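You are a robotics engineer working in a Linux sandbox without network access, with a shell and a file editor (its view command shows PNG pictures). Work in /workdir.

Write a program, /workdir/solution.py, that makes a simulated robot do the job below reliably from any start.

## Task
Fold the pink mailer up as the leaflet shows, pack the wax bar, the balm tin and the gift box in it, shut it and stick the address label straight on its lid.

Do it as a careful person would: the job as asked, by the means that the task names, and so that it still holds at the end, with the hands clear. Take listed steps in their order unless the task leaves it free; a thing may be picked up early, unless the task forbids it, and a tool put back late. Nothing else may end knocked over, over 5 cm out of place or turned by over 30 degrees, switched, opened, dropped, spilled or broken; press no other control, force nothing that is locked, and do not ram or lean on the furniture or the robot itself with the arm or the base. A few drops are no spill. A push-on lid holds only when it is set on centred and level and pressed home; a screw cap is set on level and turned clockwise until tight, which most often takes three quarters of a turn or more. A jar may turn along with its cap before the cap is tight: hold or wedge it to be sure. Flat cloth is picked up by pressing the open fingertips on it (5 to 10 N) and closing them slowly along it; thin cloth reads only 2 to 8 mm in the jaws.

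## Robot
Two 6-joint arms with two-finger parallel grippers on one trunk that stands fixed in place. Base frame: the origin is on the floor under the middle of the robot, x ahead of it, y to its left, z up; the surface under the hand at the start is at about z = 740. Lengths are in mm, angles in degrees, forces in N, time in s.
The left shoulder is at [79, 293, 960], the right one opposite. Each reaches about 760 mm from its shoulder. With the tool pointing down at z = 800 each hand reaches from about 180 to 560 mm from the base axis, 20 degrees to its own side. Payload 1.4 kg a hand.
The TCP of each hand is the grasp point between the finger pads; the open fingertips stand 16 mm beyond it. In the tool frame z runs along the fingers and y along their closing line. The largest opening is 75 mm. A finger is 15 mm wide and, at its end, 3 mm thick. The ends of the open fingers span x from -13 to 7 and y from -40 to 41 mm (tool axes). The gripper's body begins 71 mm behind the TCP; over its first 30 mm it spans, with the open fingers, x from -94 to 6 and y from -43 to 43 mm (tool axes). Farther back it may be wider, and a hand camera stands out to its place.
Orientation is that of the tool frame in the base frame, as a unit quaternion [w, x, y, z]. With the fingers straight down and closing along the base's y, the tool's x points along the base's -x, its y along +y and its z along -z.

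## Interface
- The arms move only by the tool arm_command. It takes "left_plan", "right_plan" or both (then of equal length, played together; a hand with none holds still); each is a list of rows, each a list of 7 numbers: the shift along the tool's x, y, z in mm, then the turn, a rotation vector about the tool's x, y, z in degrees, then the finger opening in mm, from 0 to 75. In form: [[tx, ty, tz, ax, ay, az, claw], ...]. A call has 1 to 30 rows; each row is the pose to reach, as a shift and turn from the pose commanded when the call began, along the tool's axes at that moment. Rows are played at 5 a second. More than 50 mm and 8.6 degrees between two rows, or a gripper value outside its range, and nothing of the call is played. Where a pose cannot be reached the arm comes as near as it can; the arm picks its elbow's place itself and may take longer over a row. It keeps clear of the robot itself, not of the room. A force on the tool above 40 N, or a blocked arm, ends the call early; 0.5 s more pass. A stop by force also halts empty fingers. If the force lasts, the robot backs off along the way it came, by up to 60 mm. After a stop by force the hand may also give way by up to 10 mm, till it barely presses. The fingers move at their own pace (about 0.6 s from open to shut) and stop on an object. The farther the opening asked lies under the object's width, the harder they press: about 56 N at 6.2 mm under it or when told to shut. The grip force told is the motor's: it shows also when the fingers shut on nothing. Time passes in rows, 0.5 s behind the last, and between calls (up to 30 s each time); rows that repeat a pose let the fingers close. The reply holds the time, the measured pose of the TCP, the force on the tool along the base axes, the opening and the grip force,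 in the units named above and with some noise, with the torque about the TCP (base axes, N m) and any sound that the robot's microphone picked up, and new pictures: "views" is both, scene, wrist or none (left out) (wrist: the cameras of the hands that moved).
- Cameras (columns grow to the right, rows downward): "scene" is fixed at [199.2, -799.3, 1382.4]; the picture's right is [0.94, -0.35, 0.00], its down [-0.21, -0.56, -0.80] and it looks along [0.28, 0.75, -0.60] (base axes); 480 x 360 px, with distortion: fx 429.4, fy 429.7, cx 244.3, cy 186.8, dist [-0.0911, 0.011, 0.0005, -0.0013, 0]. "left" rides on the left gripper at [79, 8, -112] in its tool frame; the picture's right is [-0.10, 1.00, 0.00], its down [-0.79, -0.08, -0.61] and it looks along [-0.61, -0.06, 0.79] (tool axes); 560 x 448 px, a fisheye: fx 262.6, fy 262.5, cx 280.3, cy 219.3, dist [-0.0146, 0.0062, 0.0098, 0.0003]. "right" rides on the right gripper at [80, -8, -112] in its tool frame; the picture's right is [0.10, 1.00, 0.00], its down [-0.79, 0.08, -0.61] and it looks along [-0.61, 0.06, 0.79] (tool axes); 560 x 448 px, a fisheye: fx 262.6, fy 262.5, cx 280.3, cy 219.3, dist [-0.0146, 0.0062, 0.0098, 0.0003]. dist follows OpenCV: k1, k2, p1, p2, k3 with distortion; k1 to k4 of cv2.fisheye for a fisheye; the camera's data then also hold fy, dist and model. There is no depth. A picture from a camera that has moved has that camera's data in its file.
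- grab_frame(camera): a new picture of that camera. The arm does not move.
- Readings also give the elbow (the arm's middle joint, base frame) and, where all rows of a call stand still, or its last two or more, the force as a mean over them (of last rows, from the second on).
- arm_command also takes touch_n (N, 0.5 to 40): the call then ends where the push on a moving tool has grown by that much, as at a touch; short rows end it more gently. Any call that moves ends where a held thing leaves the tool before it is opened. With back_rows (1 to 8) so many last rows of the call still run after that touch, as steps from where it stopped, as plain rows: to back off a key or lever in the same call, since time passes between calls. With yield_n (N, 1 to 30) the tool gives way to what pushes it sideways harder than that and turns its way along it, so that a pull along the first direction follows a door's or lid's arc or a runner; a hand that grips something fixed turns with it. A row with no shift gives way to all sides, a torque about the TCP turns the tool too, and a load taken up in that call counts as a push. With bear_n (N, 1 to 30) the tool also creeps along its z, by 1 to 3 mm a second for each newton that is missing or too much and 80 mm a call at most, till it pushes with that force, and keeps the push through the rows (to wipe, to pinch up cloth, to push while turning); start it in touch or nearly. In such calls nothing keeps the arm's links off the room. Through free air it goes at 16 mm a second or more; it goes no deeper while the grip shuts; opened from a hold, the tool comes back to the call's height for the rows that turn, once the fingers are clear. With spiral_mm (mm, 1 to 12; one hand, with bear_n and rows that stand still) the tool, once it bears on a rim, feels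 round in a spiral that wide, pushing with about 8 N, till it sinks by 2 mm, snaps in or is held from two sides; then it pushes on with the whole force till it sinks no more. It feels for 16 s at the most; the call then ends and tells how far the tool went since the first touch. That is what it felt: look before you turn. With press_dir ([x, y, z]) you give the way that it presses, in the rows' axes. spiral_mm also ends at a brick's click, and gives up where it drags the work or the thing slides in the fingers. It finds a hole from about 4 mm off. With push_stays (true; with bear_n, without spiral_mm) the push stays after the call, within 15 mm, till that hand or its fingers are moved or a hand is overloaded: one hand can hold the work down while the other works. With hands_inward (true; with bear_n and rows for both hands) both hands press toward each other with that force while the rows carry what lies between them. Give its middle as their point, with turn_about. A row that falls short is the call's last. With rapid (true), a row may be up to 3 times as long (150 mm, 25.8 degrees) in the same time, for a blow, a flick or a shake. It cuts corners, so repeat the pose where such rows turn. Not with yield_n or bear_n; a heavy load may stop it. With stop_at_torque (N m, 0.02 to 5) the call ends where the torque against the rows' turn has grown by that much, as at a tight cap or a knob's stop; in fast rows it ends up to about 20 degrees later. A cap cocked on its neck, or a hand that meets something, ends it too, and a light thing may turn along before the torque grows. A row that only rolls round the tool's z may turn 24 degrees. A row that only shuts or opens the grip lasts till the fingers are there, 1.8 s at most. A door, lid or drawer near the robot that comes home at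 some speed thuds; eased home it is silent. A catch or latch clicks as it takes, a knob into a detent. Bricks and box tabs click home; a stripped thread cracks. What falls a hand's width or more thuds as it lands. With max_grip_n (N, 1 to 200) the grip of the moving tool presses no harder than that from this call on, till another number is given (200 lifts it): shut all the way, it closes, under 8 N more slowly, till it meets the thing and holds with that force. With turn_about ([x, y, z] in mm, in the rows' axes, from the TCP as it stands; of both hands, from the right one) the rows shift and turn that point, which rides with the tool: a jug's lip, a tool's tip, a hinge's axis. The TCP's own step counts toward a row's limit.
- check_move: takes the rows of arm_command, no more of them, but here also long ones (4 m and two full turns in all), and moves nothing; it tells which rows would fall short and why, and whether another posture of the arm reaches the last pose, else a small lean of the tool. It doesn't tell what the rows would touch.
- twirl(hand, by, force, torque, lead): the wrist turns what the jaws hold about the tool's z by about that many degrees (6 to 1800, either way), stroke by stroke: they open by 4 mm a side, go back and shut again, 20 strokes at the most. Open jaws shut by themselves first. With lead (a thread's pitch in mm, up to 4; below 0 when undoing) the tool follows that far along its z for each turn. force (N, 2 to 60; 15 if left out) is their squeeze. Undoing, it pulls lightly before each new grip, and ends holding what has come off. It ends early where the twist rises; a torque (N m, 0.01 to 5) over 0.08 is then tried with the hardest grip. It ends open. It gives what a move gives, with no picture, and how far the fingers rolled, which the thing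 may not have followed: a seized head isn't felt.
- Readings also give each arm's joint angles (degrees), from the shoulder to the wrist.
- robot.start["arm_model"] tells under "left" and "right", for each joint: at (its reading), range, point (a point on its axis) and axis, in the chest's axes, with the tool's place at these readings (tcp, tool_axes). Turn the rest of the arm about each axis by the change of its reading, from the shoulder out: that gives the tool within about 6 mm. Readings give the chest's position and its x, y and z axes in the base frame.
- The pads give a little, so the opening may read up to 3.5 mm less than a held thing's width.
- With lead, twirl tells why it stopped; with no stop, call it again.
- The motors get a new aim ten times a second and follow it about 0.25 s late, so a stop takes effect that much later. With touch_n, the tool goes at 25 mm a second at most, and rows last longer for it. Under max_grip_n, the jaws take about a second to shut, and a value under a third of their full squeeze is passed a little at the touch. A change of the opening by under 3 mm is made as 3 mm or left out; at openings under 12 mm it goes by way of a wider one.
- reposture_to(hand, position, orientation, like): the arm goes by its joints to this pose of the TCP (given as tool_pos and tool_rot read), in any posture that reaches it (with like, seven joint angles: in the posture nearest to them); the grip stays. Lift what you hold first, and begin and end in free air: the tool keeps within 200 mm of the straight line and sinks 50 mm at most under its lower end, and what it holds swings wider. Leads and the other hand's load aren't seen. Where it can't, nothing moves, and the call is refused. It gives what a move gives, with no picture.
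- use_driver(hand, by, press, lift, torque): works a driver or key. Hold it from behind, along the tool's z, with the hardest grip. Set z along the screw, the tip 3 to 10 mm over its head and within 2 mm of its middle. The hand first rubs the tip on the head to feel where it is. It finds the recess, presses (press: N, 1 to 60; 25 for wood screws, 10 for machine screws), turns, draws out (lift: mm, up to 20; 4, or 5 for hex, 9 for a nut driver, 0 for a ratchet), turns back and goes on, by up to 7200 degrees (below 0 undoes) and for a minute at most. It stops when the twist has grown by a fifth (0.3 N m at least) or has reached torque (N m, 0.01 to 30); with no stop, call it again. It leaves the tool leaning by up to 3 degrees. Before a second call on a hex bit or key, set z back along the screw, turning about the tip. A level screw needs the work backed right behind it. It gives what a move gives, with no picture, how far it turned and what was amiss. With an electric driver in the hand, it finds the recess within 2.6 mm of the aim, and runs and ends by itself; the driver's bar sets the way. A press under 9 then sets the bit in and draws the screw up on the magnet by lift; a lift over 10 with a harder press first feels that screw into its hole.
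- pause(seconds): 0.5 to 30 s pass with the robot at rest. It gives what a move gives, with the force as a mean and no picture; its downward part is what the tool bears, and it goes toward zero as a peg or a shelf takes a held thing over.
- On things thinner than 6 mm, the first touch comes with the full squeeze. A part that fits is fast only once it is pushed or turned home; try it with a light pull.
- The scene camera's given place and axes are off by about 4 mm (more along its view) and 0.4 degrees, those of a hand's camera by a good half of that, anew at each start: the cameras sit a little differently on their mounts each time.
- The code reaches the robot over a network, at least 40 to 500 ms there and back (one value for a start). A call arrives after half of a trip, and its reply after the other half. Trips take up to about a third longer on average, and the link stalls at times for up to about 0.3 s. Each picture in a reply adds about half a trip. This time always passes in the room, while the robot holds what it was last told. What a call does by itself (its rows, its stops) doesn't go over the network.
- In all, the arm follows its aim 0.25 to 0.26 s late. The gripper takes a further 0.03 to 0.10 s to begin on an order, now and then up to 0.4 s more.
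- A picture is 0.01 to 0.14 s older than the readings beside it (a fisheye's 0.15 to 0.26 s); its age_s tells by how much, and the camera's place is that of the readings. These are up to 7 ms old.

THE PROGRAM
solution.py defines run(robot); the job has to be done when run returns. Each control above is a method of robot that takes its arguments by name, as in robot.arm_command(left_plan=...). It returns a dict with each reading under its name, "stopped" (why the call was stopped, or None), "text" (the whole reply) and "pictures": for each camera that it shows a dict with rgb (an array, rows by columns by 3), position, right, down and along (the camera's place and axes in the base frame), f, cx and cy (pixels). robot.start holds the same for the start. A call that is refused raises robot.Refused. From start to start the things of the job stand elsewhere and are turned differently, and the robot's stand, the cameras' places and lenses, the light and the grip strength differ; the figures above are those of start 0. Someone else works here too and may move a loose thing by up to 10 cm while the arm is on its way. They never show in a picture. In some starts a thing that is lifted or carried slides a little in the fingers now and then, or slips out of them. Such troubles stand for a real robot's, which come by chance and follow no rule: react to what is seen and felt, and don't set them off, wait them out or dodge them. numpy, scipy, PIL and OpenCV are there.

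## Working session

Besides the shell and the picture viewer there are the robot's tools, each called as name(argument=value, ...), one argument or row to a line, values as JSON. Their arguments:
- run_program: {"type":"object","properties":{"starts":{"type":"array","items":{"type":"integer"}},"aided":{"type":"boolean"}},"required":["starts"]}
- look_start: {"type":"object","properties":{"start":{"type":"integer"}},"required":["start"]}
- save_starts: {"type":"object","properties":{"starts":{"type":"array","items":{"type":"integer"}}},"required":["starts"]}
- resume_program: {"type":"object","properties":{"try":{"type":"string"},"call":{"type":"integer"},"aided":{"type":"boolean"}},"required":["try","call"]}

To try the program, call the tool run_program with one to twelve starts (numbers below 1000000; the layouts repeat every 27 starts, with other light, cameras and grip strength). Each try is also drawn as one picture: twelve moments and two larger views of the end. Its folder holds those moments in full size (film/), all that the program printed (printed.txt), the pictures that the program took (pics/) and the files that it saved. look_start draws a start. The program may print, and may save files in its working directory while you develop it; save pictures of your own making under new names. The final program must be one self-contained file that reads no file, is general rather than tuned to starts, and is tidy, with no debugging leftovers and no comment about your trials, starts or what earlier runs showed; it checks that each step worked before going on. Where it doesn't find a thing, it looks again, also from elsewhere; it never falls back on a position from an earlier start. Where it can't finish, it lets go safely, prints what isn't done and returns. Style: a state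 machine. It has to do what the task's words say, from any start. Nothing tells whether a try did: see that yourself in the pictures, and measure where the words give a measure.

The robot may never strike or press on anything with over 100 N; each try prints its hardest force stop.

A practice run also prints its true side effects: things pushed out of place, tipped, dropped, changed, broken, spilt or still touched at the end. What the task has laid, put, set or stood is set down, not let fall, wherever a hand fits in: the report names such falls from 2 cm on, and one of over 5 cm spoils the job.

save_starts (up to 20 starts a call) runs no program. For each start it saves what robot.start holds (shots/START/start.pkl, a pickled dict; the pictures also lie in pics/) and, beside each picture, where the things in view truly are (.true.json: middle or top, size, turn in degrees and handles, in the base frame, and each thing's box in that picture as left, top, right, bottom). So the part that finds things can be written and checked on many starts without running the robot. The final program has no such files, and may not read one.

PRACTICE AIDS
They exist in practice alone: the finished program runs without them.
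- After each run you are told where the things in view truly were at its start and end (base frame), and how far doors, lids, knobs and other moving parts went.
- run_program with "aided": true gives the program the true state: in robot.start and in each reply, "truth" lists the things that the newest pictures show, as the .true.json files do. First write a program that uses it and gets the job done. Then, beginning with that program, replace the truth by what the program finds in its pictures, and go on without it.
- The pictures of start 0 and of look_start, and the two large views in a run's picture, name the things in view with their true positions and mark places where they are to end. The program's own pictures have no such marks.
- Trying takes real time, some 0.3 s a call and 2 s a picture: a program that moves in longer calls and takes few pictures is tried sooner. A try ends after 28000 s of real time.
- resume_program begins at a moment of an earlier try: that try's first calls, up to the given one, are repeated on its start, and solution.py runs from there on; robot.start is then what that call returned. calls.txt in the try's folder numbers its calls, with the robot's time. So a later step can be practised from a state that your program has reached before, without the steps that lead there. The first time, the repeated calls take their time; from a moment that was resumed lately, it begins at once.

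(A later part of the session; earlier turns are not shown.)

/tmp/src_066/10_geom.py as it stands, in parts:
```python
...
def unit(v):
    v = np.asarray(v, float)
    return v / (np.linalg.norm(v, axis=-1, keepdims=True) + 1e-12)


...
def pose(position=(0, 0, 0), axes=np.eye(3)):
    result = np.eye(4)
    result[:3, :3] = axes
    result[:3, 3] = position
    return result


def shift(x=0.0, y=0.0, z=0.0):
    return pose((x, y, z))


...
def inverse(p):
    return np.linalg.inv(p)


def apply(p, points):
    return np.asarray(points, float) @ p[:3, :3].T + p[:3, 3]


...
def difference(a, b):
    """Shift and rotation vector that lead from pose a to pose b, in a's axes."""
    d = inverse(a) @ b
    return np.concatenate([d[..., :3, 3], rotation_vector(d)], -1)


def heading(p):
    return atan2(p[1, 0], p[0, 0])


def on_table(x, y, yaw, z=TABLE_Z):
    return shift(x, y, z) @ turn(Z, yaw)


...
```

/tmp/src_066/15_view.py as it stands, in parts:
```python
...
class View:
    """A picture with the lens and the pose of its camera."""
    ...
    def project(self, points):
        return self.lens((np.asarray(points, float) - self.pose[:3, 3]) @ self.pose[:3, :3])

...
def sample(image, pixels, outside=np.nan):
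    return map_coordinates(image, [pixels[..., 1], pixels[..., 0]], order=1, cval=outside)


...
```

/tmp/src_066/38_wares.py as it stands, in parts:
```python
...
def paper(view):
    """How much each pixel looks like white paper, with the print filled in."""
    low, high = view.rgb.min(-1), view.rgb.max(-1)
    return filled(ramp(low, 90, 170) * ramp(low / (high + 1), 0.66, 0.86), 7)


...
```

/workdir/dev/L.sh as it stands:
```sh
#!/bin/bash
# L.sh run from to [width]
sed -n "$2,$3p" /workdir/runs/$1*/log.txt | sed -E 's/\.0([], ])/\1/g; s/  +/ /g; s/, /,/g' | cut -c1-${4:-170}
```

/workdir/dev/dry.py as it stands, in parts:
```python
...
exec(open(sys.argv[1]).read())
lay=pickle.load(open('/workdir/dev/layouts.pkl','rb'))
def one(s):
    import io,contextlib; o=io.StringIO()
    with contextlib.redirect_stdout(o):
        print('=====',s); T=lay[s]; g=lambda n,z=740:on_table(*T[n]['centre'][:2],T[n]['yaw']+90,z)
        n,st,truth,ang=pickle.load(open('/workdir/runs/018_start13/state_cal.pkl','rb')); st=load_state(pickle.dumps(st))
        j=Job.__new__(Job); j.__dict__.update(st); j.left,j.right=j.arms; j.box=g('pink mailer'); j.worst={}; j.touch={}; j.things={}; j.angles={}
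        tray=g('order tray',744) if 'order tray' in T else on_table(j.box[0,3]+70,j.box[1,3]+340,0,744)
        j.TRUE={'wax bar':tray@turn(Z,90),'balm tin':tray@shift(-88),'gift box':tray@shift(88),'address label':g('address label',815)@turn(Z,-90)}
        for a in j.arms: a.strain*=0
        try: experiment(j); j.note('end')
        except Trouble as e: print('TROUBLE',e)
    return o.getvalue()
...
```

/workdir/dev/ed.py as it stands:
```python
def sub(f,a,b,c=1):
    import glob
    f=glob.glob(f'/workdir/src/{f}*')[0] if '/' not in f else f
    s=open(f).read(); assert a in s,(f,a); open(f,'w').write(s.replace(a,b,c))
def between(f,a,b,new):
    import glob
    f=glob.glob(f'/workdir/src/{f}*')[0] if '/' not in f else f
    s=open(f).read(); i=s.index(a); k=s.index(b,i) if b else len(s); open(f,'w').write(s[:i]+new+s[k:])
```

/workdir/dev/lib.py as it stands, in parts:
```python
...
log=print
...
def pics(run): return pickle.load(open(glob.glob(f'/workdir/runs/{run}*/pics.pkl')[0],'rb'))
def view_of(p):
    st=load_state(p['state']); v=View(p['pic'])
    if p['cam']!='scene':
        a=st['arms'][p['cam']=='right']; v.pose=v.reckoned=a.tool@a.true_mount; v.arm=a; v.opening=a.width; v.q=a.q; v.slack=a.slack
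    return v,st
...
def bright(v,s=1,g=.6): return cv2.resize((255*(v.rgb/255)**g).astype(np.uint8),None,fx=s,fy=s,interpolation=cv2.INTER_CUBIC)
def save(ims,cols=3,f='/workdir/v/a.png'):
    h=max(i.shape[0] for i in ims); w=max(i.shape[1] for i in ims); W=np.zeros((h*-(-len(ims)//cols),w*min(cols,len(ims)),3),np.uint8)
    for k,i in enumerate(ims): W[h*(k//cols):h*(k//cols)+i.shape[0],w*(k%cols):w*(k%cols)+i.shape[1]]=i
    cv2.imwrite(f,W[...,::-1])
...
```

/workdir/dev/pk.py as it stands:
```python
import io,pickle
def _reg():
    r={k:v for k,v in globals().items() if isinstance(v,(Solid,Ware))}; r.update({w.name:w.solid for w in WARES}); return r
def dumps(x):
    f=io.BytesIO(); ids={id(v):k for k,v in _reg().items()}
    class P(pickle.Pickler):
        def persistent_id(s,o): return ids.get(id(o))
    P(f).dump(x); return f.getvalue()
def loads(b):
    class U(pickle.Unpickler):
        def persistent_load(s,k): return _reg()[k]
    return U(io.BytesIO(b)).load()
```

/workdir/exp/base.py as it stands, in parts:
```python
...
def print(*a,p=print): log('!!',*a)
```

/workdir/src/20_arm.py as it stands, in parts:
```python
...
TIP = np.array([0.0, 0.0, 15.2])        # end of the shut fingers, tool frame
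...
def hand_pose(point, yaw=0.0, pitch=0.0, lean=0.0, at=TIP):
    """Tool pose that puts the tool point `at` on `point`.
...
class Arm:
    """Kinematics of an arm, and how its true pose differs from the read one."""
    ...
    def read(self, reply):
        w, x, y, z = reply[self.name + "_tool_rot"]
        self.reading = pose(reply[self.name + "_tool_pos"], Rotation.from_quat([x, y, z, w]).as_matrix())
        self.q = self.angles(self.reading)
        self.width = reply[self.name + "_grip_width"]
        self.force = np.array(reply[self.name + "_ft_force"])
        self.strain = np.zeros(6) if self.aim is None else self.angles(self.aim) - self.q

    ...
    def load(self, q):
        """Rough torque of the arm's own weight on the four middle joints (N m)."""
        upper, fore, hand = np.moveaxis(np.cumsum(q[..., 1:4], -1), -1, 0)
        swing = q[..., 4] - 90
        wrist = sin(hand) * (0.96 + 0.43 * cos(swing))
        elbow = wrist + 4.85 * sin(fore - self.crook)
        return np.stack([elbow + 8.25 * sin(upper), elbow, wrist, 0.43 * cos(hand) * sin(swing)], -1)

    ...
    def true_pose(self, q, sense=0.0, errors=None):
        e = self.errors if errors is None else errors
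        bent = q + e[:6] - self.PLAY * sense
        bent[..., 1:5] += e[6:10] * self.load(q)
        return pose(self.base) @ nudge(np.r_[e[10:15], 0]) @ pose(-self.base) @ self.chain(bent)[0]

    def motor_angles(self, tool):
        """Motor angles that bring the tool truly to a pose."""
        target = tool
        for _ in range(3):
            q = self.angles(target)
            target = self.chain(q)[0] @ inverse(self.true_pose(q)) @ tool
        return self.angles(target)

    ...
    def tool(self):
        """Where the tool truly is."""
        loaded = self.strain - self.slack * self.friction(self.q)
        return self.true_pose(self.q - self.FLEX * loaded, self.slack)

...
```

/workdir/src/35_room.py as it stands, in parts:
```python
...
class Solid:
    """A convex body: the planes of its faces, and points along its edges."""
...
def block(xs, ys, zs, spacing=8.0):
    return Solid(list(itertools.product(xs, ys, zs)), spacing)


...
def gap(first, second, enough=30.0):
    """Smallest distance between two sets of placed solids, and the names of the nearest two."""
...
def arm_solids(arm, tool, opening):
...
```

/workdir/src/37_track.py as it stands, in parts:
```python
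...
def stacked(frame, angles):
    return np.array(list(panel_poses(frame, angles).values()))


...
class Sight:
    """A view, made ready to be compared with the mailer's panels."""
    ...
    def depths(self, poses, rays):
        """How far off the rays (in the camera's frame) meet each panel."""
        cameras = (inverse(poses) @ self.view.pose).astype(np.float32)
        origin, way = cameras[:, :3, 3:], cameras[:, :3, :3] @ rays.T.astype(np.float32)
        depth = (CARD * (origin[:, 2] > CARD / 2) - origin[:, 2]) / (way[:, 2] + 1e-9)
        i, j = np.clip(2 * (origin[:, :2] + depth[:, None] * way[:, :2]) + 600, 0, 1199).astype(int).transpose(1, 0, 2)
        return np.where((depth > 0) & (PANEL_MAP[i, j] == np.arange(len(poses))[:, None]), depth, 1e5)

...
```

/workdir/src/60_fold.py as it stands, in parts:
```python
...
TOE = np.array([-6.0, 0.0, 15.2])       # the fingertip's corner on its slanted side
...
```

```bash
cd /workdir && dev/L.sh 068_start17 8 30 140 | sed -n '/mark raising_the_front/,/over front/p'; dev/L.sh 069_start4 1 200 150 | grep "toe\|under\|carried\|!!" | cut -c1-125; cat src/37_track.py | sed -n 8,180p
```

```text
== mark raising_the_front_wall 61 t 127.3
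[67] seen (405,59,4) [ 0.5 0.5 -0.1] sh1.00 
[70] ('toe',9.1,0.1) [400,56,741] 4 0 | l (37,31,6) (-4,-3,-2) F(1,1,24) w70 r (-102,-56,3) (-1,-1,0) F(2,-1,7) w60
[71] ('toe',0,-0.8) | r (-93,-57,2) (-1,-2,-1) F(-7,0,-2) w61
[72] ('toe',-1.3,6.7) [401,56,741] 5 0 front=8 | r (-93,-51,21) (1,-5,-1) F(-8,-1,-1) w61
[73] over [402,55,741] 5 0 front=123 | r (-21,-47,46) (-12,3,13) F(-8,-6,14) w20
[76] insisted | l (39,33,5) (-2,-2,-3) F(2,1,24) w69 r (-22,-46,46) (-13,3,13) F(-11,-5,18) w20
[78] front up front=72 | r (-63,-50,90) (0,-1,-1) F(0,1,-2) w19
[81] seen (408,59,6) [1.6 0.6 0.1] sh1.00 front=72/72
== mark folding_the_right_ears 81 t 177.2
 place [395. 62. 0. 6. 18.]
[87] carried [389,59,742] 0 0 | l (-25,149,175) (0,-1,0) F(2,0,-1) w70 r (-71,-28,43) (-2,0,-1) F(0,0,1) w3
[93] seen (395,61,0) [ 0.9 -1.2 0.1] sh1.00 
[98] seen (395,62,0) [1. 0.2 0.1] sh1.00 
[100] swept [389,59,741] 0 0 front=65 RFE=141 | l (39,31,6) (-3,-2,-2) F(1,1,25) w70 r (-36,-46,41) (-2,7,1) F(-1,-2,1) w24
[101] insisted |
[103] right front ear front=64 RFE=82 | r (-46,-93,88) (0,-1,0) F(1,0,-2) w40
[106] seen (394,62,0) [ 0. -0.1 -0.2] sh1.00 front=64/64 RFE=85/82
[69] ('toe',9,-0.6) [426,-127,741] 1 0 | l (43,31,0) (-7,-4,-8) F(1,-1,25) w60 r (-102,-54,2) (-1,1,-1) F(1,-1,7) w60
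[70] ('toe',0.5,-0.4) [427,-127,741] 1 0 | r (-93,-57,2) (-1,-2,0) F(-6,-1,-1) w61
[71] under [428,-127,742] 1 0 front=7 | r (-95,-48,20) (-1,-2,-1) F(-6,1,-3) w60
[94] ('toe',7.5,-0.3) | r (69,-120,2) (-3,1,-1) F(0,0,6) w60
[95] ('toe',0.3,0.6) | r (70,-113,4) (-2,-1,1) F(2,-5,-1) w60
[96] under RBE=9 | r (77,-115,21) (-4,-1,0) F(0,-7,0) w60
[111] carried [383,-129,742] 0 0 | l (-24,151,175) (1,1,0) F(1,-1,1) w75 r (-72,-30,42) (-2,0,-1) F(0,-1,0) w3
[135] ('toe',10.4,-0.3) | l (71,123,2) (-1,2,-1) F(-3,1,8) w60
[136] ('toe',-0.9,1.8) | l (73,112,4) (1,0,2) F(0,5,0) w61
[137] under LBE=12 | l (80,113,22) (-1,-1,1) F(2,5,-1) w61
[149] carried [430,-169,742] 1 0 | l (-25,151,174) (0,1,-1) F(-2,2,0) w75 r (-73,-32,43) (-2,-2,0) F(-1,1,3) w3
[163] ('toe',9.8,-0.5) [430,-169,741] 1 0 | l (-9,208,2) (1,2,-1) F(-1,-1,6) w60 r (50,-33,5) (-3,0,-2) F(1,0,25) w60
[164] ('toe',1.3,0.6) | l (-9,200,3) (1,2,1) F(1,5,0) w60
[165] under LO=3 LT=2 LI=2 | l (0,201,22) (2,1,1) F(1,3,0) w60
[180] carried [414,-53,742] 0 0 LFE=88 LO=45 | l (-26,149,174) (-1,-1,-1) F(1,0,0) w75 r (-73,-30,43) (-1,0,0) F(-2,1,6) w3
[194] ('toe',7.7,-0.4) [414,-53,741] 0 0 LO=16 LT=-1 | l (44,32,1) (-7,-3,-7) F(1,-1,24) w60 r (-12,-206,2) (-2,0,-1) F(-1,1,
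[195] ('toe',-0.1,0.2) | r (-11,-198,3) (-1,-1,0) F(1,-3,-2) w60
[196] under RO=2 RT=2 RI=1 | r (-3,-200,22) (-1,0,0) F(1,-5,-1) w60
[217] carried [414,-11,742] 2 0 | l (60,88,38) (-2,-1,0) F(0,-1,0) w2 r (66,-90,38) (-2,-1,0) F(0,0,9) w2
!! Trouble while raising the back wall: it found no way there; nothing moved.
!! Trouble while raising the back wall: the arm was stopped: out of reach.
!! Trouble while raising the back wall: the arm was stopped: out of reach.
!! Not done: raising the back wall,and the steps after it.
    return sum(inside(panel[3], grid) * (i + 1) for i, panel in enumerate(PANELS.values())).astype(np.int8) - 1


PANEL_MAP = _panel_map()
RIM = np.vstack([edge_samples(panel[3]) for panel in PANELS.values()])
RIM_PANEL = np.hstack([[i] * len(edge_samples(panel[3])) for i, panel in enumerate(PANELS.values())])


def stacked(frame, angles):
    return np.array(list(panel_poses(frame, angles).values()))


def ramp(values, low, high):
    return np.clip((values - low) / (high - low), 0, 1)


def nearness(view, solids):
    """For each pixel, how far off the nearest of the solids is."""
    result = np.full(view.light.shape, 1e4, np.float32)
    clouds = [apply(inverse(view.pose) @ at, solid.points) for solid, at in solids]
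    for cloud in sorted(clouds, key=lambda cloud: -np.linalg.norm(cloud, axis=1).min()):
        ahead = cloud[cloud[:, 2] > 0]
        if len(ahead) > 2:
            cv2.fillConvexPoly(result, cv2.convexHull(view.lens(ahead).astype(np.int32)), np.linalg.norm(cloud, axis=1).min())
    return cv2.erode(result, np.ones((7, 7)))


class Sight:
    """A view, made ready to be compared with the mailer's panels."""

    STRIDE = 3

    def __init__(self, view, obstacles):
        self.view, self.free = view, nearness(view, obstacles)
        red, green, blue = np.moveaxis(cv2.GaussianBlur(view.rgb, (0, 0), 0.7), -1, 0)
        self.card = (ramp((red + blue - 2 * green) / (red + green + blue + 30), 0.03, 0.08)
                     * ramp((blue - green) / (red + 10), -0.14, -0.08) * ramp(red - blue, 0, 10) * ramp(red, 40, 60))
        self.other = (1 - self.card) * ramp(view.light, 45, 65)
        self.shade = np.log(view.light + 15)
        pixels = np.argwhere((self.free > 120)[::self.STRIDE, ::self.STRIDE])[:, ::-1] * self.STRIDE
        votes = sample(self.card - self.other, pixels, 0)
        self.pixels, self.votes = pixels[votes != 0], votes[votes != 0] * self.STRIDE**2
        self.rays = view.rays(self.pixels) @ view.pose[:3, :3]
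        self.reach = sample(self.free, self.pixels, 0)

    def disregard(self, solids):
        self.free = np.minimum(self.free, nearness(self.view, solids))
        self.reach = sample(self.free, self.pixels, 0)

    def depths(self, poses, rays):
        """How far off the rays (in the camera's frame) meet each panel."""
        cameras = (inverse(poses) @ self.view.pose).astype(np.float32)
        origin, way = cameras[:, :3, 3:], cameras[:, :3, :3] @ rays.T.astype(np.float32)
        depth = (CARD * (origin[:, 2] > CARD / 2) - origin[:, 2]) / (way[:, 2] + 1e-9)
        i, j = np.clip(2 * (origin[:, :2] + depth[:, None] * way[:, :2]) + 600, 0, 1199).astype(int).transpose(1, 0, 2)
        return np.where((depth > 0) & (PANEL_MAP[i, j] == np.arange(len(poses))[:, None]), depth, 1e5)

    def covered(self, poses):
        return self.votes[self.depths(poses, self.rays).min(0) < self.reach]

    def rim(self, poses):
        """Points, tangents and outward directions of the rims of the faces that are turned to the camera."""
        rim = RIM.copy()
        rim[:, 0, 2] = CARD * ((inverse(poses) @ self.view.pose)[RIM_PANEL, 2, 3] > CARD / 2)
        points, along, outward = np.moveaxis(rim @ poses[RIM_PANEL, :3, :3].transpose(0, 2, 1), 1, 0)
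        return points + poses[RIM_PANEL, :3, 3], along, outward

    def edges(self, poses, reach):
        """The rim points that should show: their numbers, where an edge was found, its normal and clarity, their length."""
        view, (points, along, outward) = self.view, self.rim(poses)
        local = apply(inverse(view.pose), points)
        distance, ray = np.linalg.norm(local, axis=1), unit(local)
        aside = unit(np.cross(ray, along @ view.pose[:3, :3]))
        slant = (aside * (outward @ view.pose[:3, :3])).sum(1)
        within, beyond = [self.depths(poses, unit(ray + k * aside * np.sign(slant)[:, None])) for k in (-0.012, 0.012)]
        pixels, normals = edge_normals(view, points, along, outward)
        neighbours = np.r_[distance, np.inf][cKDTree(pixels).query(pixels, 12, distance_upper_bound=5)[1]]
        which = np.flatnonzero((within.argmin(0) == RIM_PANEL) & (within.min(0) < 1e4) & (distance > 70)
                               & (neighbours.min(1) > distance - 25)
                               & (beyond.min(0) > distance + 6 + 0.02 * distance / (np.abs(slant) + 0.01))
                               & (distance < sample(self.free, pixels, 0)) & (ray[:, 2] > 0.55))
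        pixels, normals = pixels[which], normals[which]
        line = across(pixels, normals, reach)
        card = sample(self.card, line, 0)
        ending = np.maximum(fall(sample(view.pink, line)), 0) / 0.07
        shading = np.abs(fall(sample(self.shade, line))) / 0.22
        shading *= np.where(beyond.min(0)[which, None] < 1e4, reach < 7, 1 - card[:, 10:])
        offset, clarity = strongest(np.hypot(ending, shading) * card[:, :-10])
        length = np.linalg.norm(view.project((points + 4 * along)[which]) - pixels, axis=1)
        return which, pixels + normals * offset[:, None], normals, clarity, np.minimum(length, 6)

    def score(self, poses):
        """How well the picture bears the panels out, as an area in pixels."""
        *_, clarity, length = self.edges(poses, 2.5)
        return self.covered(poses).sum() + 5 * length @ (ramp(clarity, 0.25, 0.75) - 0.55)


class Tracker:
    """Fits the mailer's place and folds to pictures, beginning with what is expected."""

    def __init__(self, sights, box, angles, locked):
        self.sights, self.box, self.angles = sights, box, dict(angles)
        self.expected = {name: angles.get(name, 0.0) for name in PANELS if name not in ("floor", *locked)}

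    def overlap(self, box):
        return sum(sight.covered(stacked(box, self.angles)).sum() for sight in self.sights)

    def share(self):
        """The share of card in what should show card."""
        votes = np.hstack([sight.covered(stacked(self.box, self.angles)) for sight in self.sights])
        return votes[votes > 0].sum() / (np.abs(votes).sum() + 100)

    def slide(self, *sizes):
        moves = [shift(x) for x in (-1, 1)] + [shift(y=y) for y in (-1, 1)] + [turn(Z, a) for a in (-0.5, 0.5)]
        best = self.overlap(self.box)
        for size in sizes:
            for _ in range(8):
                options = [self.box @ np.linalg.matrix_power(move, size) for move in moves]
                scores = [self.overlap(box) for box in options]
                if max(scores) <= best:
                    break
                best, self.box = max(scores), options[np.argmax(scores)]

    def swing(self, name, options):
        def merit(angle):
            poses = stacked(self.box, {**self.angles, name: angle})
            sunk = TABLE_Z - self.sights[0].rim(poses)[0][:, 2].min()
            return (sum(sight.score(poses) for sight in self.sights) - 100 * max(sunk - 4, 0)
                    - min(4 * abs(angle - self.expected[name]), 100))

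        self.angles[name] = max(options, key=merit)

    def refine(self, reach):
        """Least squares on the edges; each camera may be a little off, too."""
        names, found = list(self.expected), []
        for sight in self.sights:
            which, pixels, normals, clarity, length = sight.edges(stacked(self.box, self.angles), reach)
            found.append((which, pixels, normals * (np.sqrt(length / 4) * ramp(clarity, 0.35, 0.8))[:, None]))

        def misses(x):
            self.box = on_table(*x[:3])
            self.angles.update(zip(names, x[3:]))
            poses, parts = stacked(self.box, self.angles), []
            for sight, six, (which, pixels, normals) in zip(self.sights, x[3 + len(names):].reshape(-1, 6), found):
                sight.view.pose = sight.view.reckoned @ nudge(six)
                parts.append(((sight.view.project(sight.rim(poses)[0][which]) - pixels) * normals).sum(1))
            return np.hstack(parts) / (0.6 + 0.25 * reach)

        start = np.r_[self.box[:2, 3], heading(self.box), [self.angles.get(name, 0.0) for name in names],
                      np.ravel([difference(sight.view.reckoned, sight.view.pose) for sight in self.sights])]
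        folds = [self.expected[name] if abs(angle - self.expected[name]) < 6 else angle for name, angle in zip(names, start[3:])]
        mean = np.r_[start[:3], folds, np.zeros(6 * len(self.sights))]
        spread = np.r_[10, 10, 4, [4 if abs(angle) > 3 else 0.5 for angle in folds],
                       np.ravel([np.repeat((1.0, 0.25), 3) * (3 if sight.view.arm.holding else 1) for sight in self.sights])]
        misses(settle(misses, start, mean, spread, 0.7, 2)[0])

    def fit(self, unsure):
        self.slide(*((24, 12, 6, 3) if self.share() < 0.85 else (6, 3)))
        for name in self.expected:
            if name in unsure:
                self.swing(name, np.arange(-48 if name == "lid" else 0, 125, 4))
        self.slide(3)
        for reach in (8, 5):
            self.refine(reach)
        for name in self.expected:
            angle = self.angles[name]
            if name in unsure:
                self.swing(name, np.r_[angle, -48 if name == "lid" else 0:125:4])
            elif abs(angle) > 3:
                self.swing(name, angle + np.r_[0, -12:13:6])
        for reach in (5, 3, 2.5):
            self.refine(reach)
        return self
```

```bash
cd /workdir && cat dev/lib.py | cut -c1-200; grep -h calibrated runs/06[89]_start17/log.txt; cat > /tmp/t.py <<'EOF'
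exec(open('/workdir/dev/lib.py').read())
def st(r,m):
    n,s,t,a=loads(open(glob.glob(f'/workdir/runs/{r}/state_{m}.pkl')[0],'rb').read()); A=[Arm.__new__(Arm) for _ in 'ab']
    for x,d in zip(A,s['_arms']): x.__dict__.update(d)
    return s,A
s1,A=st('068_start17','raising_the_front_wall'); s2,B=st('069_start17','raising_the_front_wall+')
t=s2['box']@hand_pose((-129,-45,0),90-8,0,-6,TOE+30*Y); q=B[1].motor_angles(t)
print(q,B[1].limits.T); print(difference(A[1].true_pose(q)@pose(TIP),B[1].true_pose(q)@pose(TIP)))
np.set_printoptions(precision=2); print(A[1].errors,B[1].errors,B[1].drag,B[1].sag,sep='\n')
print(gap(arm_solids(B[1],t,60),arm_solids(B[0],B[0].tool,60),200))
EOF
python3 /tmp/t.py
```

```text
import glob,pickle,sys,os
os.environ.update(OMP_NUM_THREADS='1',OPENBLAS_NUM_THREADS='1')
exec(''.join(open(f).read() for f in sorted(glob.glob('/workdir/src/*.py'))))
exec(open('/workdir/dev/pk.py').read())
np.set_printoptions(precision=1,suppress=True,linewidth=200)
log=print
def load_state(b):
    st=loads(b); arms=[Arm.__new__(Arm),Arm.__new__(Arm)]
    for a,d in zip(arms,st.pop('_arms')): a.__dict__.update(d)
    st['arms']=arms; return st
def pics(run): return pickle.load(open(glob.glob(f'/workdir/runs/{run}*/pics.pkl')[0],'rb'))
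def view_of(p):
    st=load_state(p['state']); v=View(p['pic'])
    if p['cam']!='scene':
        a=st['arms'][p['cam']=='right']; v.pose=v.reckoned=a.tool@a.true_mount; v.arm=a; v.opening=a.width; v.q=a.q; v.slack=a.slack
    return v,st
def draw_solids(im,v,solids,col,s=1):
    for n,(so,at) in solids.items():
        p=apply(at,so.points); k=apply(inverse(v.pose),p)[:,2]>5
        if k.sum()<3: continue
        h=cv2.convexHull(((v.project(p[k])+.5)*s-.5).astype(np.float32)); cv2.polylines(im,[np.round(h).astype(np.int32)],True,col,1,cv2.LINE_AA)
def bright(v,s=1,g=.6): return cv2.resize((255*(v.rgb/255)**g).astype(np.uint8),None,fx=s,fy=s,interpolation=cv2.INTER_CUBIC)
def save(ims,cols=3,f='/workdir/v/a.png'):
    h=max(i.shape[0] for i in ims); w=max(i.shape[1] for i in ims); W=np.zeros((h*-(-len(ims)//cols),w*min(cols,len(ims)),3),np.uint8)
    for k,i in enumerate(ims): W[h*(k//cols):h*(k//cols)+i.shape[0],w*(k%cols):w*(k%cols)+i.shape[1]]=i
    cv2.imwrite(f,W[...,::-1])
def why(j,arm,stops):
    an=dict(j.angles); op=arm.opening; o=j.other(arm); out=[]
    for i,s in enumerate(stops):
        an.update(s.angles); op=op if s.opening is None else s.opening; S=arm_solids(arm,s.tool,op); M=mailer_solids(j.box,an); F={k:S.pop(k) for k in list(S) if k[:3] in('tip','fin')}
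        q=arm.motor_angles(s.tool); e=np.r_[np.minimum(q-arm.limits[:,0],arm.limits[:,1]-q),q[2]-arm.crook-14]
        g1=gap({**S,**F},{**{'o '+k:v for k,v in arm_solids(o,o.goal,o.opening).items()},**PLATFORM}); g2=gap(S,{**M,**TABLE,**j.things}); g3=gap(F,{**{k:v for k,v in M.items() if k not in s.angles an
        out+=[(round(3*(e.min()-3)),'joint',int(e.argmin()),i),(round(g1[0]-8),*g1[1:],i),(round(g2[0]),*g2[1:],i),(round(g3[0]+6),*g3[1:],i)]
    seen={}
    for x in sorted(out,key=lambda x:x[0]): seen.setdefault(x[1:3],x)
    return [x for x in seen.values() if x[0]<12][:3]
Arm.held={}
Arm.holding=False
calibrated 18 1.07 [422.3  48.3 740. ] 13.81 [-1.5  2.3  0.   0.   0.  -0.1]
calibrated 18 1.04 [422.8  48.3 740. ] 13.84 [-1.  3.  0.  0.  0. -0.]
[ 57.8  46.   91.8  40.5  95.6 -26.4] [[-148.  -88.    2.  -88.    2. -118.]
 [ 173.  118.  175.   88.  178.  118.]]
[-0.1 -0.3  0.   0.1  0.1 -0.1]
[ 0.04 -0.09  0.27 -1.25 -1.78 -0.04  0.06  0.05  0.26  0.41  2.81 -0.55 -4.03 -0.21 -1.58 -0.64  3.56  2.49 -0.08  0.23  0.14]
[ 0.07  0.15  0.19 -1.25 -1.65 -0.12  0.07  0.04  0.36  0.36  2.75 -0.63 -3.85 -0.02 -1.66 -0.7   3.43  2.46 -0.12  0.16  0.13]
[0.84 0.99 0.96 1.25 1.05 1.03]
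[ 0.   -0.19 -0.06 -0.15 -0.11 -0.08]
(np.float64(33.486214773490886), 'finger -1', 'finger -1')
```

```bash
cd /workdir && cat > /tmp/t.py <<'EOF'
exec(open('/workdir/dev/lib.py').read())
P=pics('069_start17'); p=[p for p in P if p['n']==67][0]; v,st=view_of(p); im=bright(v,1,1)
for x in (203,): 
    for y in range(-300,300,20): cv2.circle(im,tuple(v.project(np.array([[x,y,740.]]))[0].astype(int)),1,(0,255,0),-1)
cv2.circle(im,tuple(v.project(apply(st['box'],np.array([[-132,-45,0.]])))[0].astype(int)),3,(0,0,255),1)
save([im,P[0]['pic']['rgb']],2)
EOF
python3 /tmp/t.py
```

```text
(no output)
```

View /workdir/v/a.png

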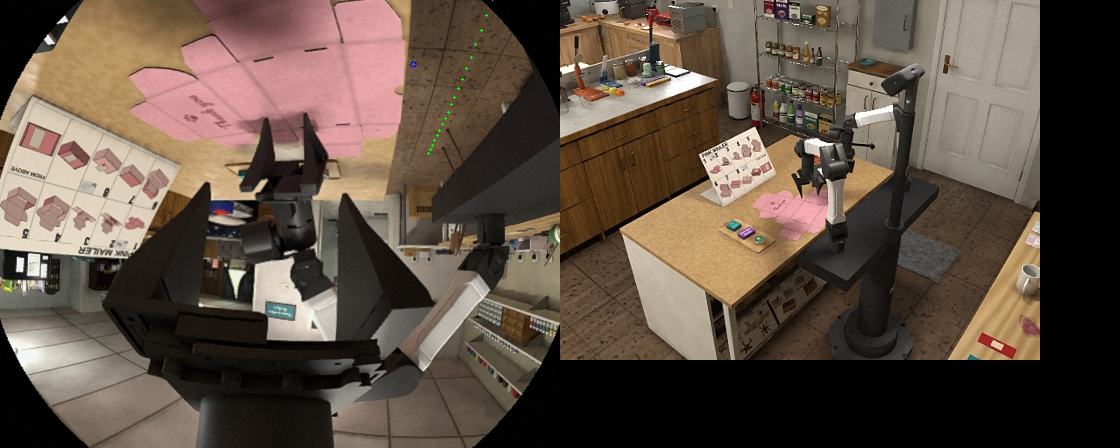

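```bash
cd /workdir && cat > /tmp/t.py <<'EOF'
exec(open('/workdir/dev/lib.py').read())
lay=pickle.load(open('/workdir/dev/layouts.pkl','rb')); print({k for T in lay.values() for k in T if 'pink' not in k})
ims=[]
for s in range(20):
    S=pickle.load(open(f'/workdir/shots/{s}/start.pkl','rb')); v=View(S['pictures']['scene'])
    xs,ys=np.meshgrid(np.arange(900,100,-4.),np.arange(500,-560,-4.),indexing='ij'); px=v.project(np.c_[xs.ravel(),ys.ravel(),np.full(xs.size,740)]).reshape(*xs.shape,2).astype(np.float32)
    im=cv2.remap(v.rgb.astype(np.uint8),px[...,0],px[...,1],cv2.INTER_LINEAR)
    for x in (200,280,700): im[(900-x)//4,::6]=(0,255,0)
    cv2.putText(im,str(s),(3,14),0,.5,(255,255,0),1); ims.append(im)
save(ims,5)
EOF
python3 /tmp/t.py
```

```text
{'orange t-shirt', 'balm tin', 'address label', 'label feeder', 'order tray', 'gift box', 'wax bar'}
```

View /workdir/v/a.png

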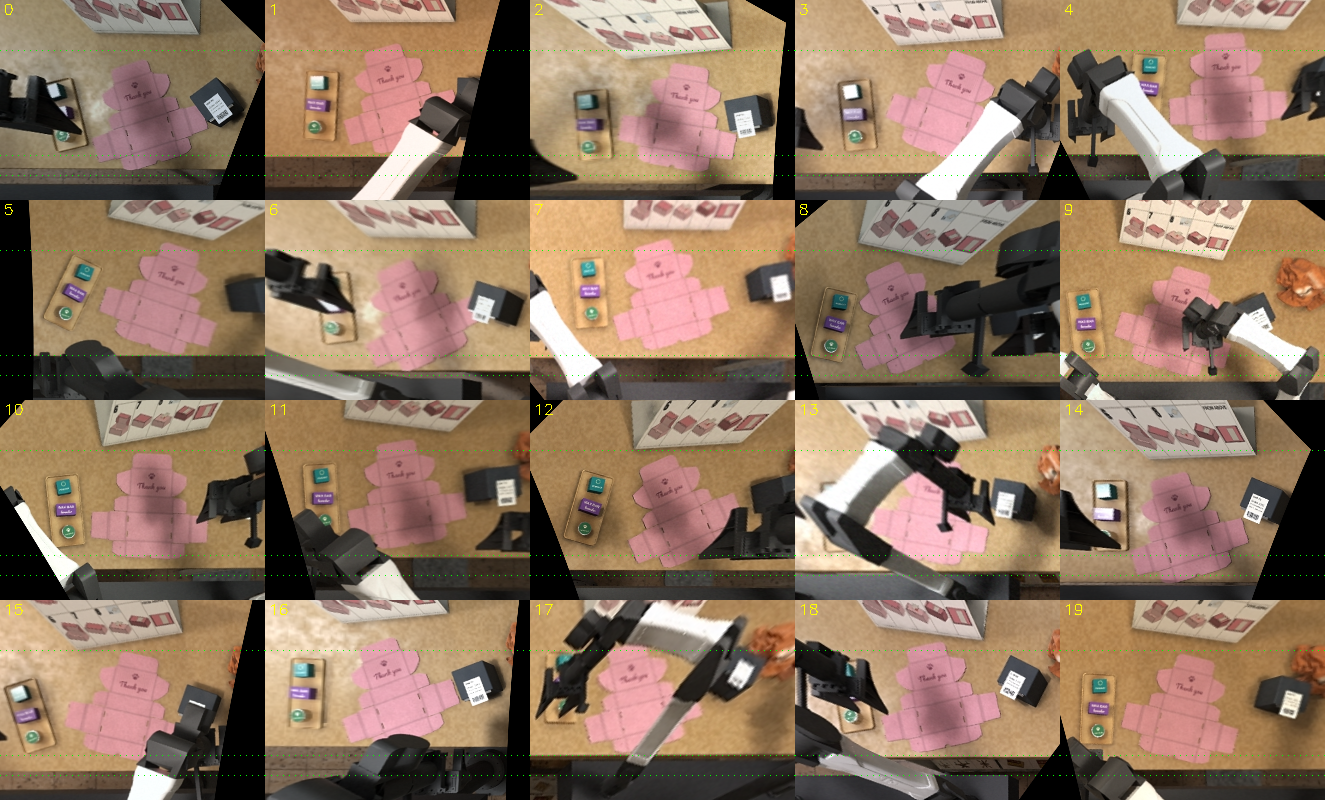

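```bash
cd /workdir && grep -h "dragged\|seen" runs/054_start8/log.txt | cut -c1-130 | head -9; cat > /tmp/t.py <<'EOF'
exec(open('/workdir/dev/lib.py').read())
P=pics('054_start8'); L=[p for p in P if p['cam']=='right' and p['n']>49]
save([bright(View(p['pic']),1,.8)[:330,:420] for p in (L[0],L[-1])]+[P[0]['pic']['rgb'][:330]],3)
EOF
python3 /tmp/t.py
```

```text
[52] seen (376,27,24) [ 0.   1.3 -0.1] sh1.00 
[55] dragged [387.0, -8.0, 741.0] 9.0 0  | l (0,140,4) (-11,1,-1) F(-5,2,8) w0 r (0,-143,5) (0,-3,0) F(3,3,4) w0
[61] seen (401,-13,8) [-0.4  0.8 -0.1] sh1.00 
[64] dragged [386.0, -13.0, 741.0] 7.0 0  | l (0,140,5) (-1,-3,0) F(-4,1,6) w0 r (0,-137,5) (-1,0,0) F(4,3,4) w0
[70] seen (400,-18,6) [-0.4  0.7 -0.1] sh1.00 
[73] dragged [386.0, -14.0, 741.0] 6.0 0  | l (0,140,5) (0,-3,0) F(-5,1,5) w0
[79] seen (399,-18,6) [-0.8  0.6 -0.2] sh1.00 
[82] seen (400,-19,6) [ 0.   0.1 -0.2] sh1.00 
[84] seen (400,-19,6) [ 0.3  0.  -0.2] sh1.00 
```

View /workdir/v/a.png

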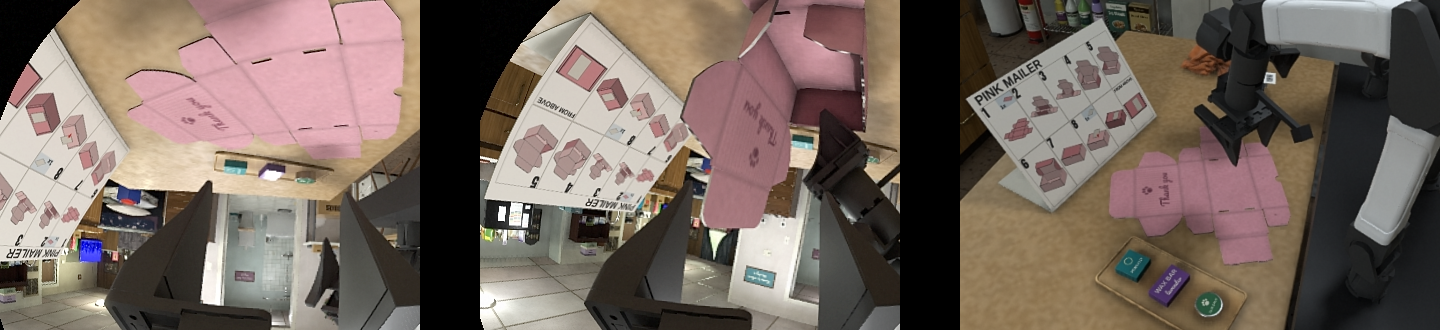

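```bash
cd /workdir && dev/L.sh 069_start4 1 200 230 | sed -n '/mark raising_the_back_wall/,/Trouble/p' | head -16; sed -n '/^def paper/,/^def fit_outline/p' src/38_wares.py | head -50; grep -n "^def \|^class \|    def " src/15_view.py src/10_geom.py | cut -d: -f3 | tr -d '\n'; sed -n '/^TRAY/p;/^FEEDER/p' src/38_wares.py
```

```text
== mark raising_the_back_wall 207 t 511.4
 take_ear (0,) []
[210] gripped [415,-55,742] 0 0 front=70 LI=-1 RFE=83 RBE=91 RO=44 | l (-28,151,175) (1,0,0) F(2,-2,0) w75 r (85,-91,26) (-2,-1,-4) F(-1,0,3) w2
[211] ('heaved',np.float64(41.21767603703986)) [400,-58,741] 0 0 back=38 | r (50,-94,38) (-12,-4,-6) F(1,1,7) w2
[213] seen (393,-58,-2) [ -5.1 -10. 0.6] sh0.94 back=37/38 LBE=74 RFE=87/83 RBE=76/91 RO=132/44
== mark raising_the_back_wall+ 213 t 527.7
 take_ear (35,) []
[216] gripped [400,-57,741] 0 0 LBE=89 LO=30 | l (63,88,38) (-2,-2,-5) F(0,0,3) w2
 place [410. -10. 0. 18. 18.]
[217] carried [414,-11,742] 2 0 | l (60,88,38) (-2,-1,0) F(0,-1,0) w2 r (66,-90,38) (-2,-1,0) F(0,0,9) w2
[223] seen (410,-14,1) [-3. 11.9 -2.4] sh0.99 LFE=80/88 LBE=87/89 LO=119/30 RO=127
[224] ('heaved',np.float64(73.19075942365588)) [405,-8,741] 3 0 back=72 | l (30,92,34) (-8,2,-6) F(2,-1,5) w2 r (-29,-146,175) (-2,-1,0) F(1,0,0) w75
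[226] seen (401,44,-8) [ 3.8 65.9 -13. ] sh0.91 back=72/72 LFE=92/88 LBE=96/89 LO=119/30 RFE=95
[229] seen (403,36,-5) [ 4.7 46.6 -7.7] sh0.95 LFE=94/88 LBE=108/89 LO=115/30 RBE=64 RO=134
== mark raising_the_back_wall++ 229 t 573.2
 take_ear (15,) [(5,'camera','front',1),(7,'wrist motor','o wrist motor',1),(11,'wrist motor','o motor',0)]
def paper(view):
    """How much each pixel looks like white paper, with the print filled in."""
    low, high = view.rgb.min(-1), view.rgb.max(-1)
    return filled(ramp(low, 90, 170) * ramp(low / (high + 1), 0.66, 0.86), 7)


def find_ware(sights, ware):
    """Rough pose of a ware, and how well it matches."""
    def top(size):
        return [ware.coloured * size]

    return find_flat([(sight.view, ware.colour(sight.view) * (sight.free > 1e3)) for sight in sights],
                     [(top(1.6), -0.3), (top(1.25), 0), (top(1), 1)], TRAY_Z + ware.size[2], range(0, ware.symmetry, 10))


def find_feeder(sights):
    """Rough pose of the white label on the dark feeder, and how well it matches."""
    def votes(view):
        dark = (view.light < 125) & (view.rgb[..., 2] > 0.85 * view.rgb[..., 0])
        return np.where(paper(view) > 0.5, 1, -1.0 * dark)

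    top = FEEDER.corners[ConvexHull(FEEDER.corners[:, :2]).vertices]
    return find_flat([(sight.view, votes(sight.view) * (sight.free > 1e3)) for sight in sights],
                     [([top], -0.5), ([LABEL_CORNERS], 1)], FEEDER_Z, range(-90, 91, 5))


def fit_outline(sights, colour, corners, at, spread):
class View    def __init__(self, picture)    def lens(self, points)    def project(self, points)    def rays(self, pixels)def sample(image, pixels, outside=np.nan)def edge_normals(view, points, along, outward)def across(pixels, normals, reach)def fall(profiles)def strongest(scores)def find_flat(votes, layers, z, yaws, cell=4.0)def settle(residuals, start, mean, spread, scale, rounds=3)def unit(v)def sin(a)def cos(a)def atan2(y, x)def wrap(a, period=360.0)def rotation(vector)def rotation_vector(matrix)def pose(position=(0, 0, 0), axes=np.eye(3))def shift(x=0.0, y=0.0, z=0.0)def turn(axis, angle, about=(0, 0, 0))def inverse(p)def apply(p, points)def nudge(six)def difference(a, b)def heading(p)def on_table(x, y, yaw, z=TABLE_Z)def steps(first, last, size)TRAY_Z, FEEDER_Z = TABLE_Z + 4, TABLE_Z + 75
FEEDER = block((-21, 97), (-60, 60), (-75, -1))
TRAY = block((-140, 140), (-65, 65), (0, 9))
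```

```bash
cd /workdir && cat > /tmp/e.py <<'EOF'
exec(open('/workdir/dev/ed.py').read())
sub('37','''                    - min(4 * abs(angle - self.expected[name]), 100))''','''                    - min(5 * abs(angle - self.expected[name]), 250))''')
sub('37','''np.arange(-48 if name == "lid" else 0, 125, 4))''','''resting_angles(name))''')
sub('37','''np.r_[angle, -48 if name == "lid" else 0:125:4])''','''np.r_[angle, resting_angles(name)])''')
sub('37','''def ramp(''','''def resting_angles(name):
    """The angles at which a fold may be found."""
    return np.arange(-48 if name == "lid" else 0, 77 if name.endswith("outer") else 109, 4)


def ramp(''')
sub('38','''def fit_outline(''','''def find_stand(sights, box):
    """Pose of the foot of the leaflet's stand: the line behind the blank where the tan table gives way to paper."""
    xs, ys = np.arange(220, 480, 2.0), np.arange(-220, 221, 8.0)
    best, most = None, 0.1
    for yaw in range(-30, 31, 2):
        frame = on_table(box[0, 3], box[1, 3], yaw)
        points = apply(frame, np.array([(x, y, 0) for y in ys for x in xs]))
        rises = []
        for sight in sights:
            pixels = sight.view.project(points)
            red, _, blue = np.moveaxis(np.log(sight.view.rgb + 10), -1, 0)
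            white = sample(2 * blue - red, pixels)
            on_blank = sight.depths(stacked(box, {}), unit(apply(inverse(sight.view.pose), points))).min(0) < 1e4
            white[on_blank | (sample(sight.free, pixels, 0) < 1e3) | (sample(sight.view.light, pixels, 0) < 50)] = np.nan
            means = cv2.blur(np.nan_to_num(white.reshape(len(ys), -1), nan=-1e3), (7, 1))
            means[means < 0] = np.nan
            rises.append(np.clip(means[:, 8:] - means[:, :-8], -0.1, 0.35))
        scores = np.nansum(rises, (0, 1)) / (np.isfinite(rises).sum((0, 1)) + 10)
        if scores.max() > most:
            best, most = frame @ shift(xs[4 + scores.argmax()]), scores.max()
    return best, most


def fit_outline(''')
sub('38','''TRAY = block(''','''STAND = Solid([(x, y, z) for x, z in ((0, 0), (110, 260), (180, 0)) for y in (-300, 300)], 100.0)
TRAY = block(''')
EOF
python3 /tmp/e.py; cat > /tmp/t.py <<'EOF'
exec(open('/workdir/dev/lib.py').read())
lay=pickle.load(open('/workdir/dev/layouts.pkl','rb'))
ims=[]
for s in range(20):
    S=pickle.load(open(f'/workdir/shots/{s}/start.pkl','rb')); T=lay[s]['pink mailer']; box=on_table(*T['centre'][:2],T['yaw']+90)
    A=[Arm(n,S) for n in('left','right')]; a=min(A,key=lambda a:abs(a.reading[1,3]-box[1,3]))
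    v=View(S['pictures'][a.name]); v.pose=a.tool@a.true_mount
    sg=Sight(v,[at for b in A for n,at in arm_solids(b,b.tool,75).items() if b is not a or n not in('camera','wrist','wrist motor')])
    at,m=find_stand([sg],box); im=bright(v,1,1)
    if at is not None:
        for y in range(-220,221,40): cv2.circle(im,tuple(v.project(apply(at,np.array([[0,y,0.]])))[0].astype(int)),2,(0,0,255),-1)
    c=int(v.project(np.array([[box[0,3]+360,box[1,3],740]]))[0,1]); im=im[max(c-70,0):c+70,90:470].copy()
    cv2.putText(im,f'{s} {m:.2f}',(3,14),0,.5,(255,255,0),1); ims.append(im)
save(ims,4)
EOF
python3 /tmp/t.py
```

```text
(no output)
```

View /workdir/v/a.png

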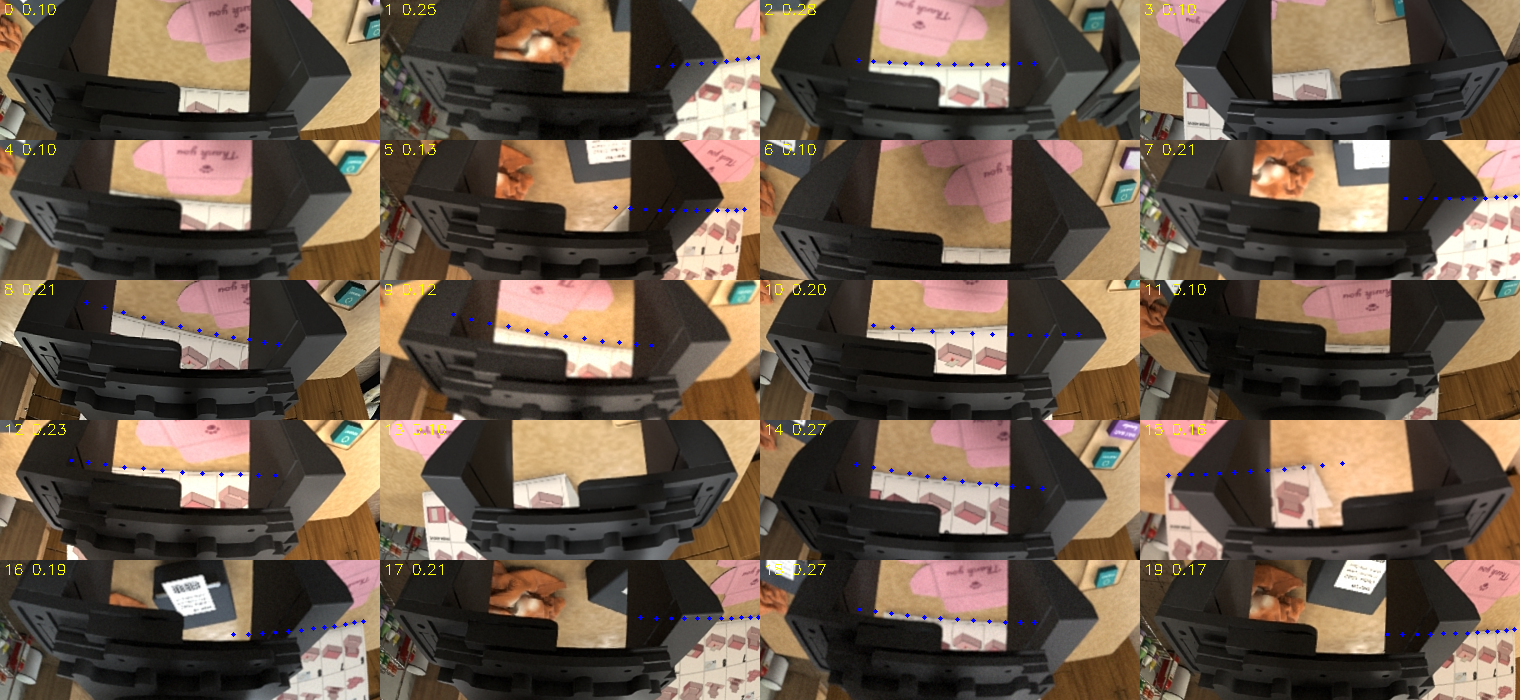

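```bash
cd /workdir && cat > /tmp/e.py <<'EOF'
exec(open('/workdir/dev/ed.py').read())
between('38','def find_stand','def fit_outline','''def find_stand(sights, box):
    """The foot of the leaflet's stand, where the tan table behind the blank gives way to paper, and how clear it is."""
    xs, ys = np.arange(220, 480, 2.0), np.arange(-220, 221, 8.0)
    frames = [on_table(*box[:2, 3], yaw) for yaw in range(-30, 31, 2)]
    points = np.vstack([apply(frame, np.array([(x, y, 0) for y in ys for x in xs])) for frame in frames])
    rises = []
    for sight in sights:
        view, pixels = sight.view, sight.view.project(points)
        red, _, blue = np.moveaxis(np.log(view.rgb + 10), -1, 0)
        hidden = ((sight.depths(stacked(box, {}), unit(apply(inverse(view.pose), points))).min(0) < 1e4)
                  | (sample(sight.free, pixels, 0) < 1e3) | (sample(view.light, pixels, 0) < 50))
        white = cv2.blur(np.where(hidden, -1e3, sample(2 * blue - red, pixels, 0)).reshape(-1, len(xs)), (5, 1))
        white[white < 0] = np.nan
        rises.append(np.tanh(np.maximum(white[:, 7:] - white[:, :-7], -0.1) / 0.6).reshape(len(frames), len(ys), -1))
    scores = np.nansum(rises, (0, 2)) / (np.isfinite(rises).sum((0, 2)) + 10)
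    i, j = np.unravel_index(scores.argmax(), scores.shape)
    return frames[i] @ shift(xs[j + 3]), scores[i, j]


''')
EOF
python3 /tmp/e.py; sed -n '/^def sample/,/^def edge_n/p' src/15_view.py; cat > /tmp/t.py <<'EOF'
exec(open('/workdir/dev/lib.py').read())
lay=pickle.load(open('/workdir/dev/layouts.pkl','rb'))
def d(at,m): return f'x@0={at[0,3]+at[1,3]*np.tan(np.radians(heading(at))):.0f}/{heading(at):.0f}/{m:.2f}'
for s in range(20):
    S=pickle.load(open(f'/workdir/shots/{s}/start.pkl','rb')); T=lay[s]['pink mailer']; box=on_table(*T['centre'][:2],T['yaw']+90)
    A=[Arm(n,S) for n in('left','right')]
    at,m=find_stand([Sight(View(S['pictures']['scene']),[at for b in A for n,at in arm_solids(b,b.tool,75).items()])],box); lay[s]['stand']=at; print(s,int(box[0,3]),d(at,m),end='; ')
pickle.dump(lay,open('/workdir/dev/layouts.pkl','wb')); print()
for r in ('069_start0','069_start4','069_start17','054_start5','054_start8'):
    sg=[]
    for p in pics(r):
        if p['n'] in(51,52):
            v,st=view_of(p); sg.append(Sight(v,[at for b in st['arms'] for n,at in arm_solids(b,b.tool,75).items() if b is not v.arm or n not in('camera','wrist','wrist motor')]))
    at,m=find_stand(sg,st['box']); print(r,d(inverse(st.get('gauge',pose()))@at,m),int(st['box'][0,3]),[d(*find_stand([x],st['box'])) for x in sg])
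EOF
python3 /tmp/t.py
```

```text
def sample(image, pixels, outside=np.nan):
    return map_coordinates(image, [pixels[..., 1], pixels[..., 0]], order=1, cval=outside)


def edge_normals(view, points, along, outward):
0 362 x@0=770/-2/0.67; 1 430 x@0=814/0/0.76; 2 358 x@0=676/6/0.66; 3 412 x@0=726/4/0.67; 4 452 x@0=805/-4/0.73; 5 426 x@0=816/-12/0.70; 6 373 x@0=751/0/0.59; 7 448 x@0=786/-2/0.69; 8 363 x@0=675/-12/0.65; 9 339 x@0=687/-8/0.65; 10 384 x@0=732/10/0.63; 11 441 x@0=803/-6/0.66; 12 387 x@0=708/4/0.72; 13 380 x@0=733/2/0.33; 14 312 x@0=670/2/0.62; 15 399 x@0=733/8/0.60; 16 462 x@0=826/6/0.59; 17 418 x@0=796/-14/0.53; 18 429 x@0=769/-6/0.56; 19 387 x@0=759/-8/0.72; 
069_start0 x@0=760/-2/0.70 354 ['x@0=760/-2/0.58', 'x@0=758/-2/0.71']
069_start4 x@0=772/-4/0.71 446 ['x@0=772/-4/0.65', 'x@0=774/-4/0.67']
069_start17 x@0=799/0/0.68 422 ['x@0=803/0/0.60', 'x@0=797/0/0.72']
054_start5 x@0=803/-12/0.66 425 ['x@0=803/-12/0.64', 'x@0=803/-12/0.57']
054_start8 x@0=692/-12/0.64 376 ['x@0=694/-14/0.52', 'x@0=688/-12/0.71']
```

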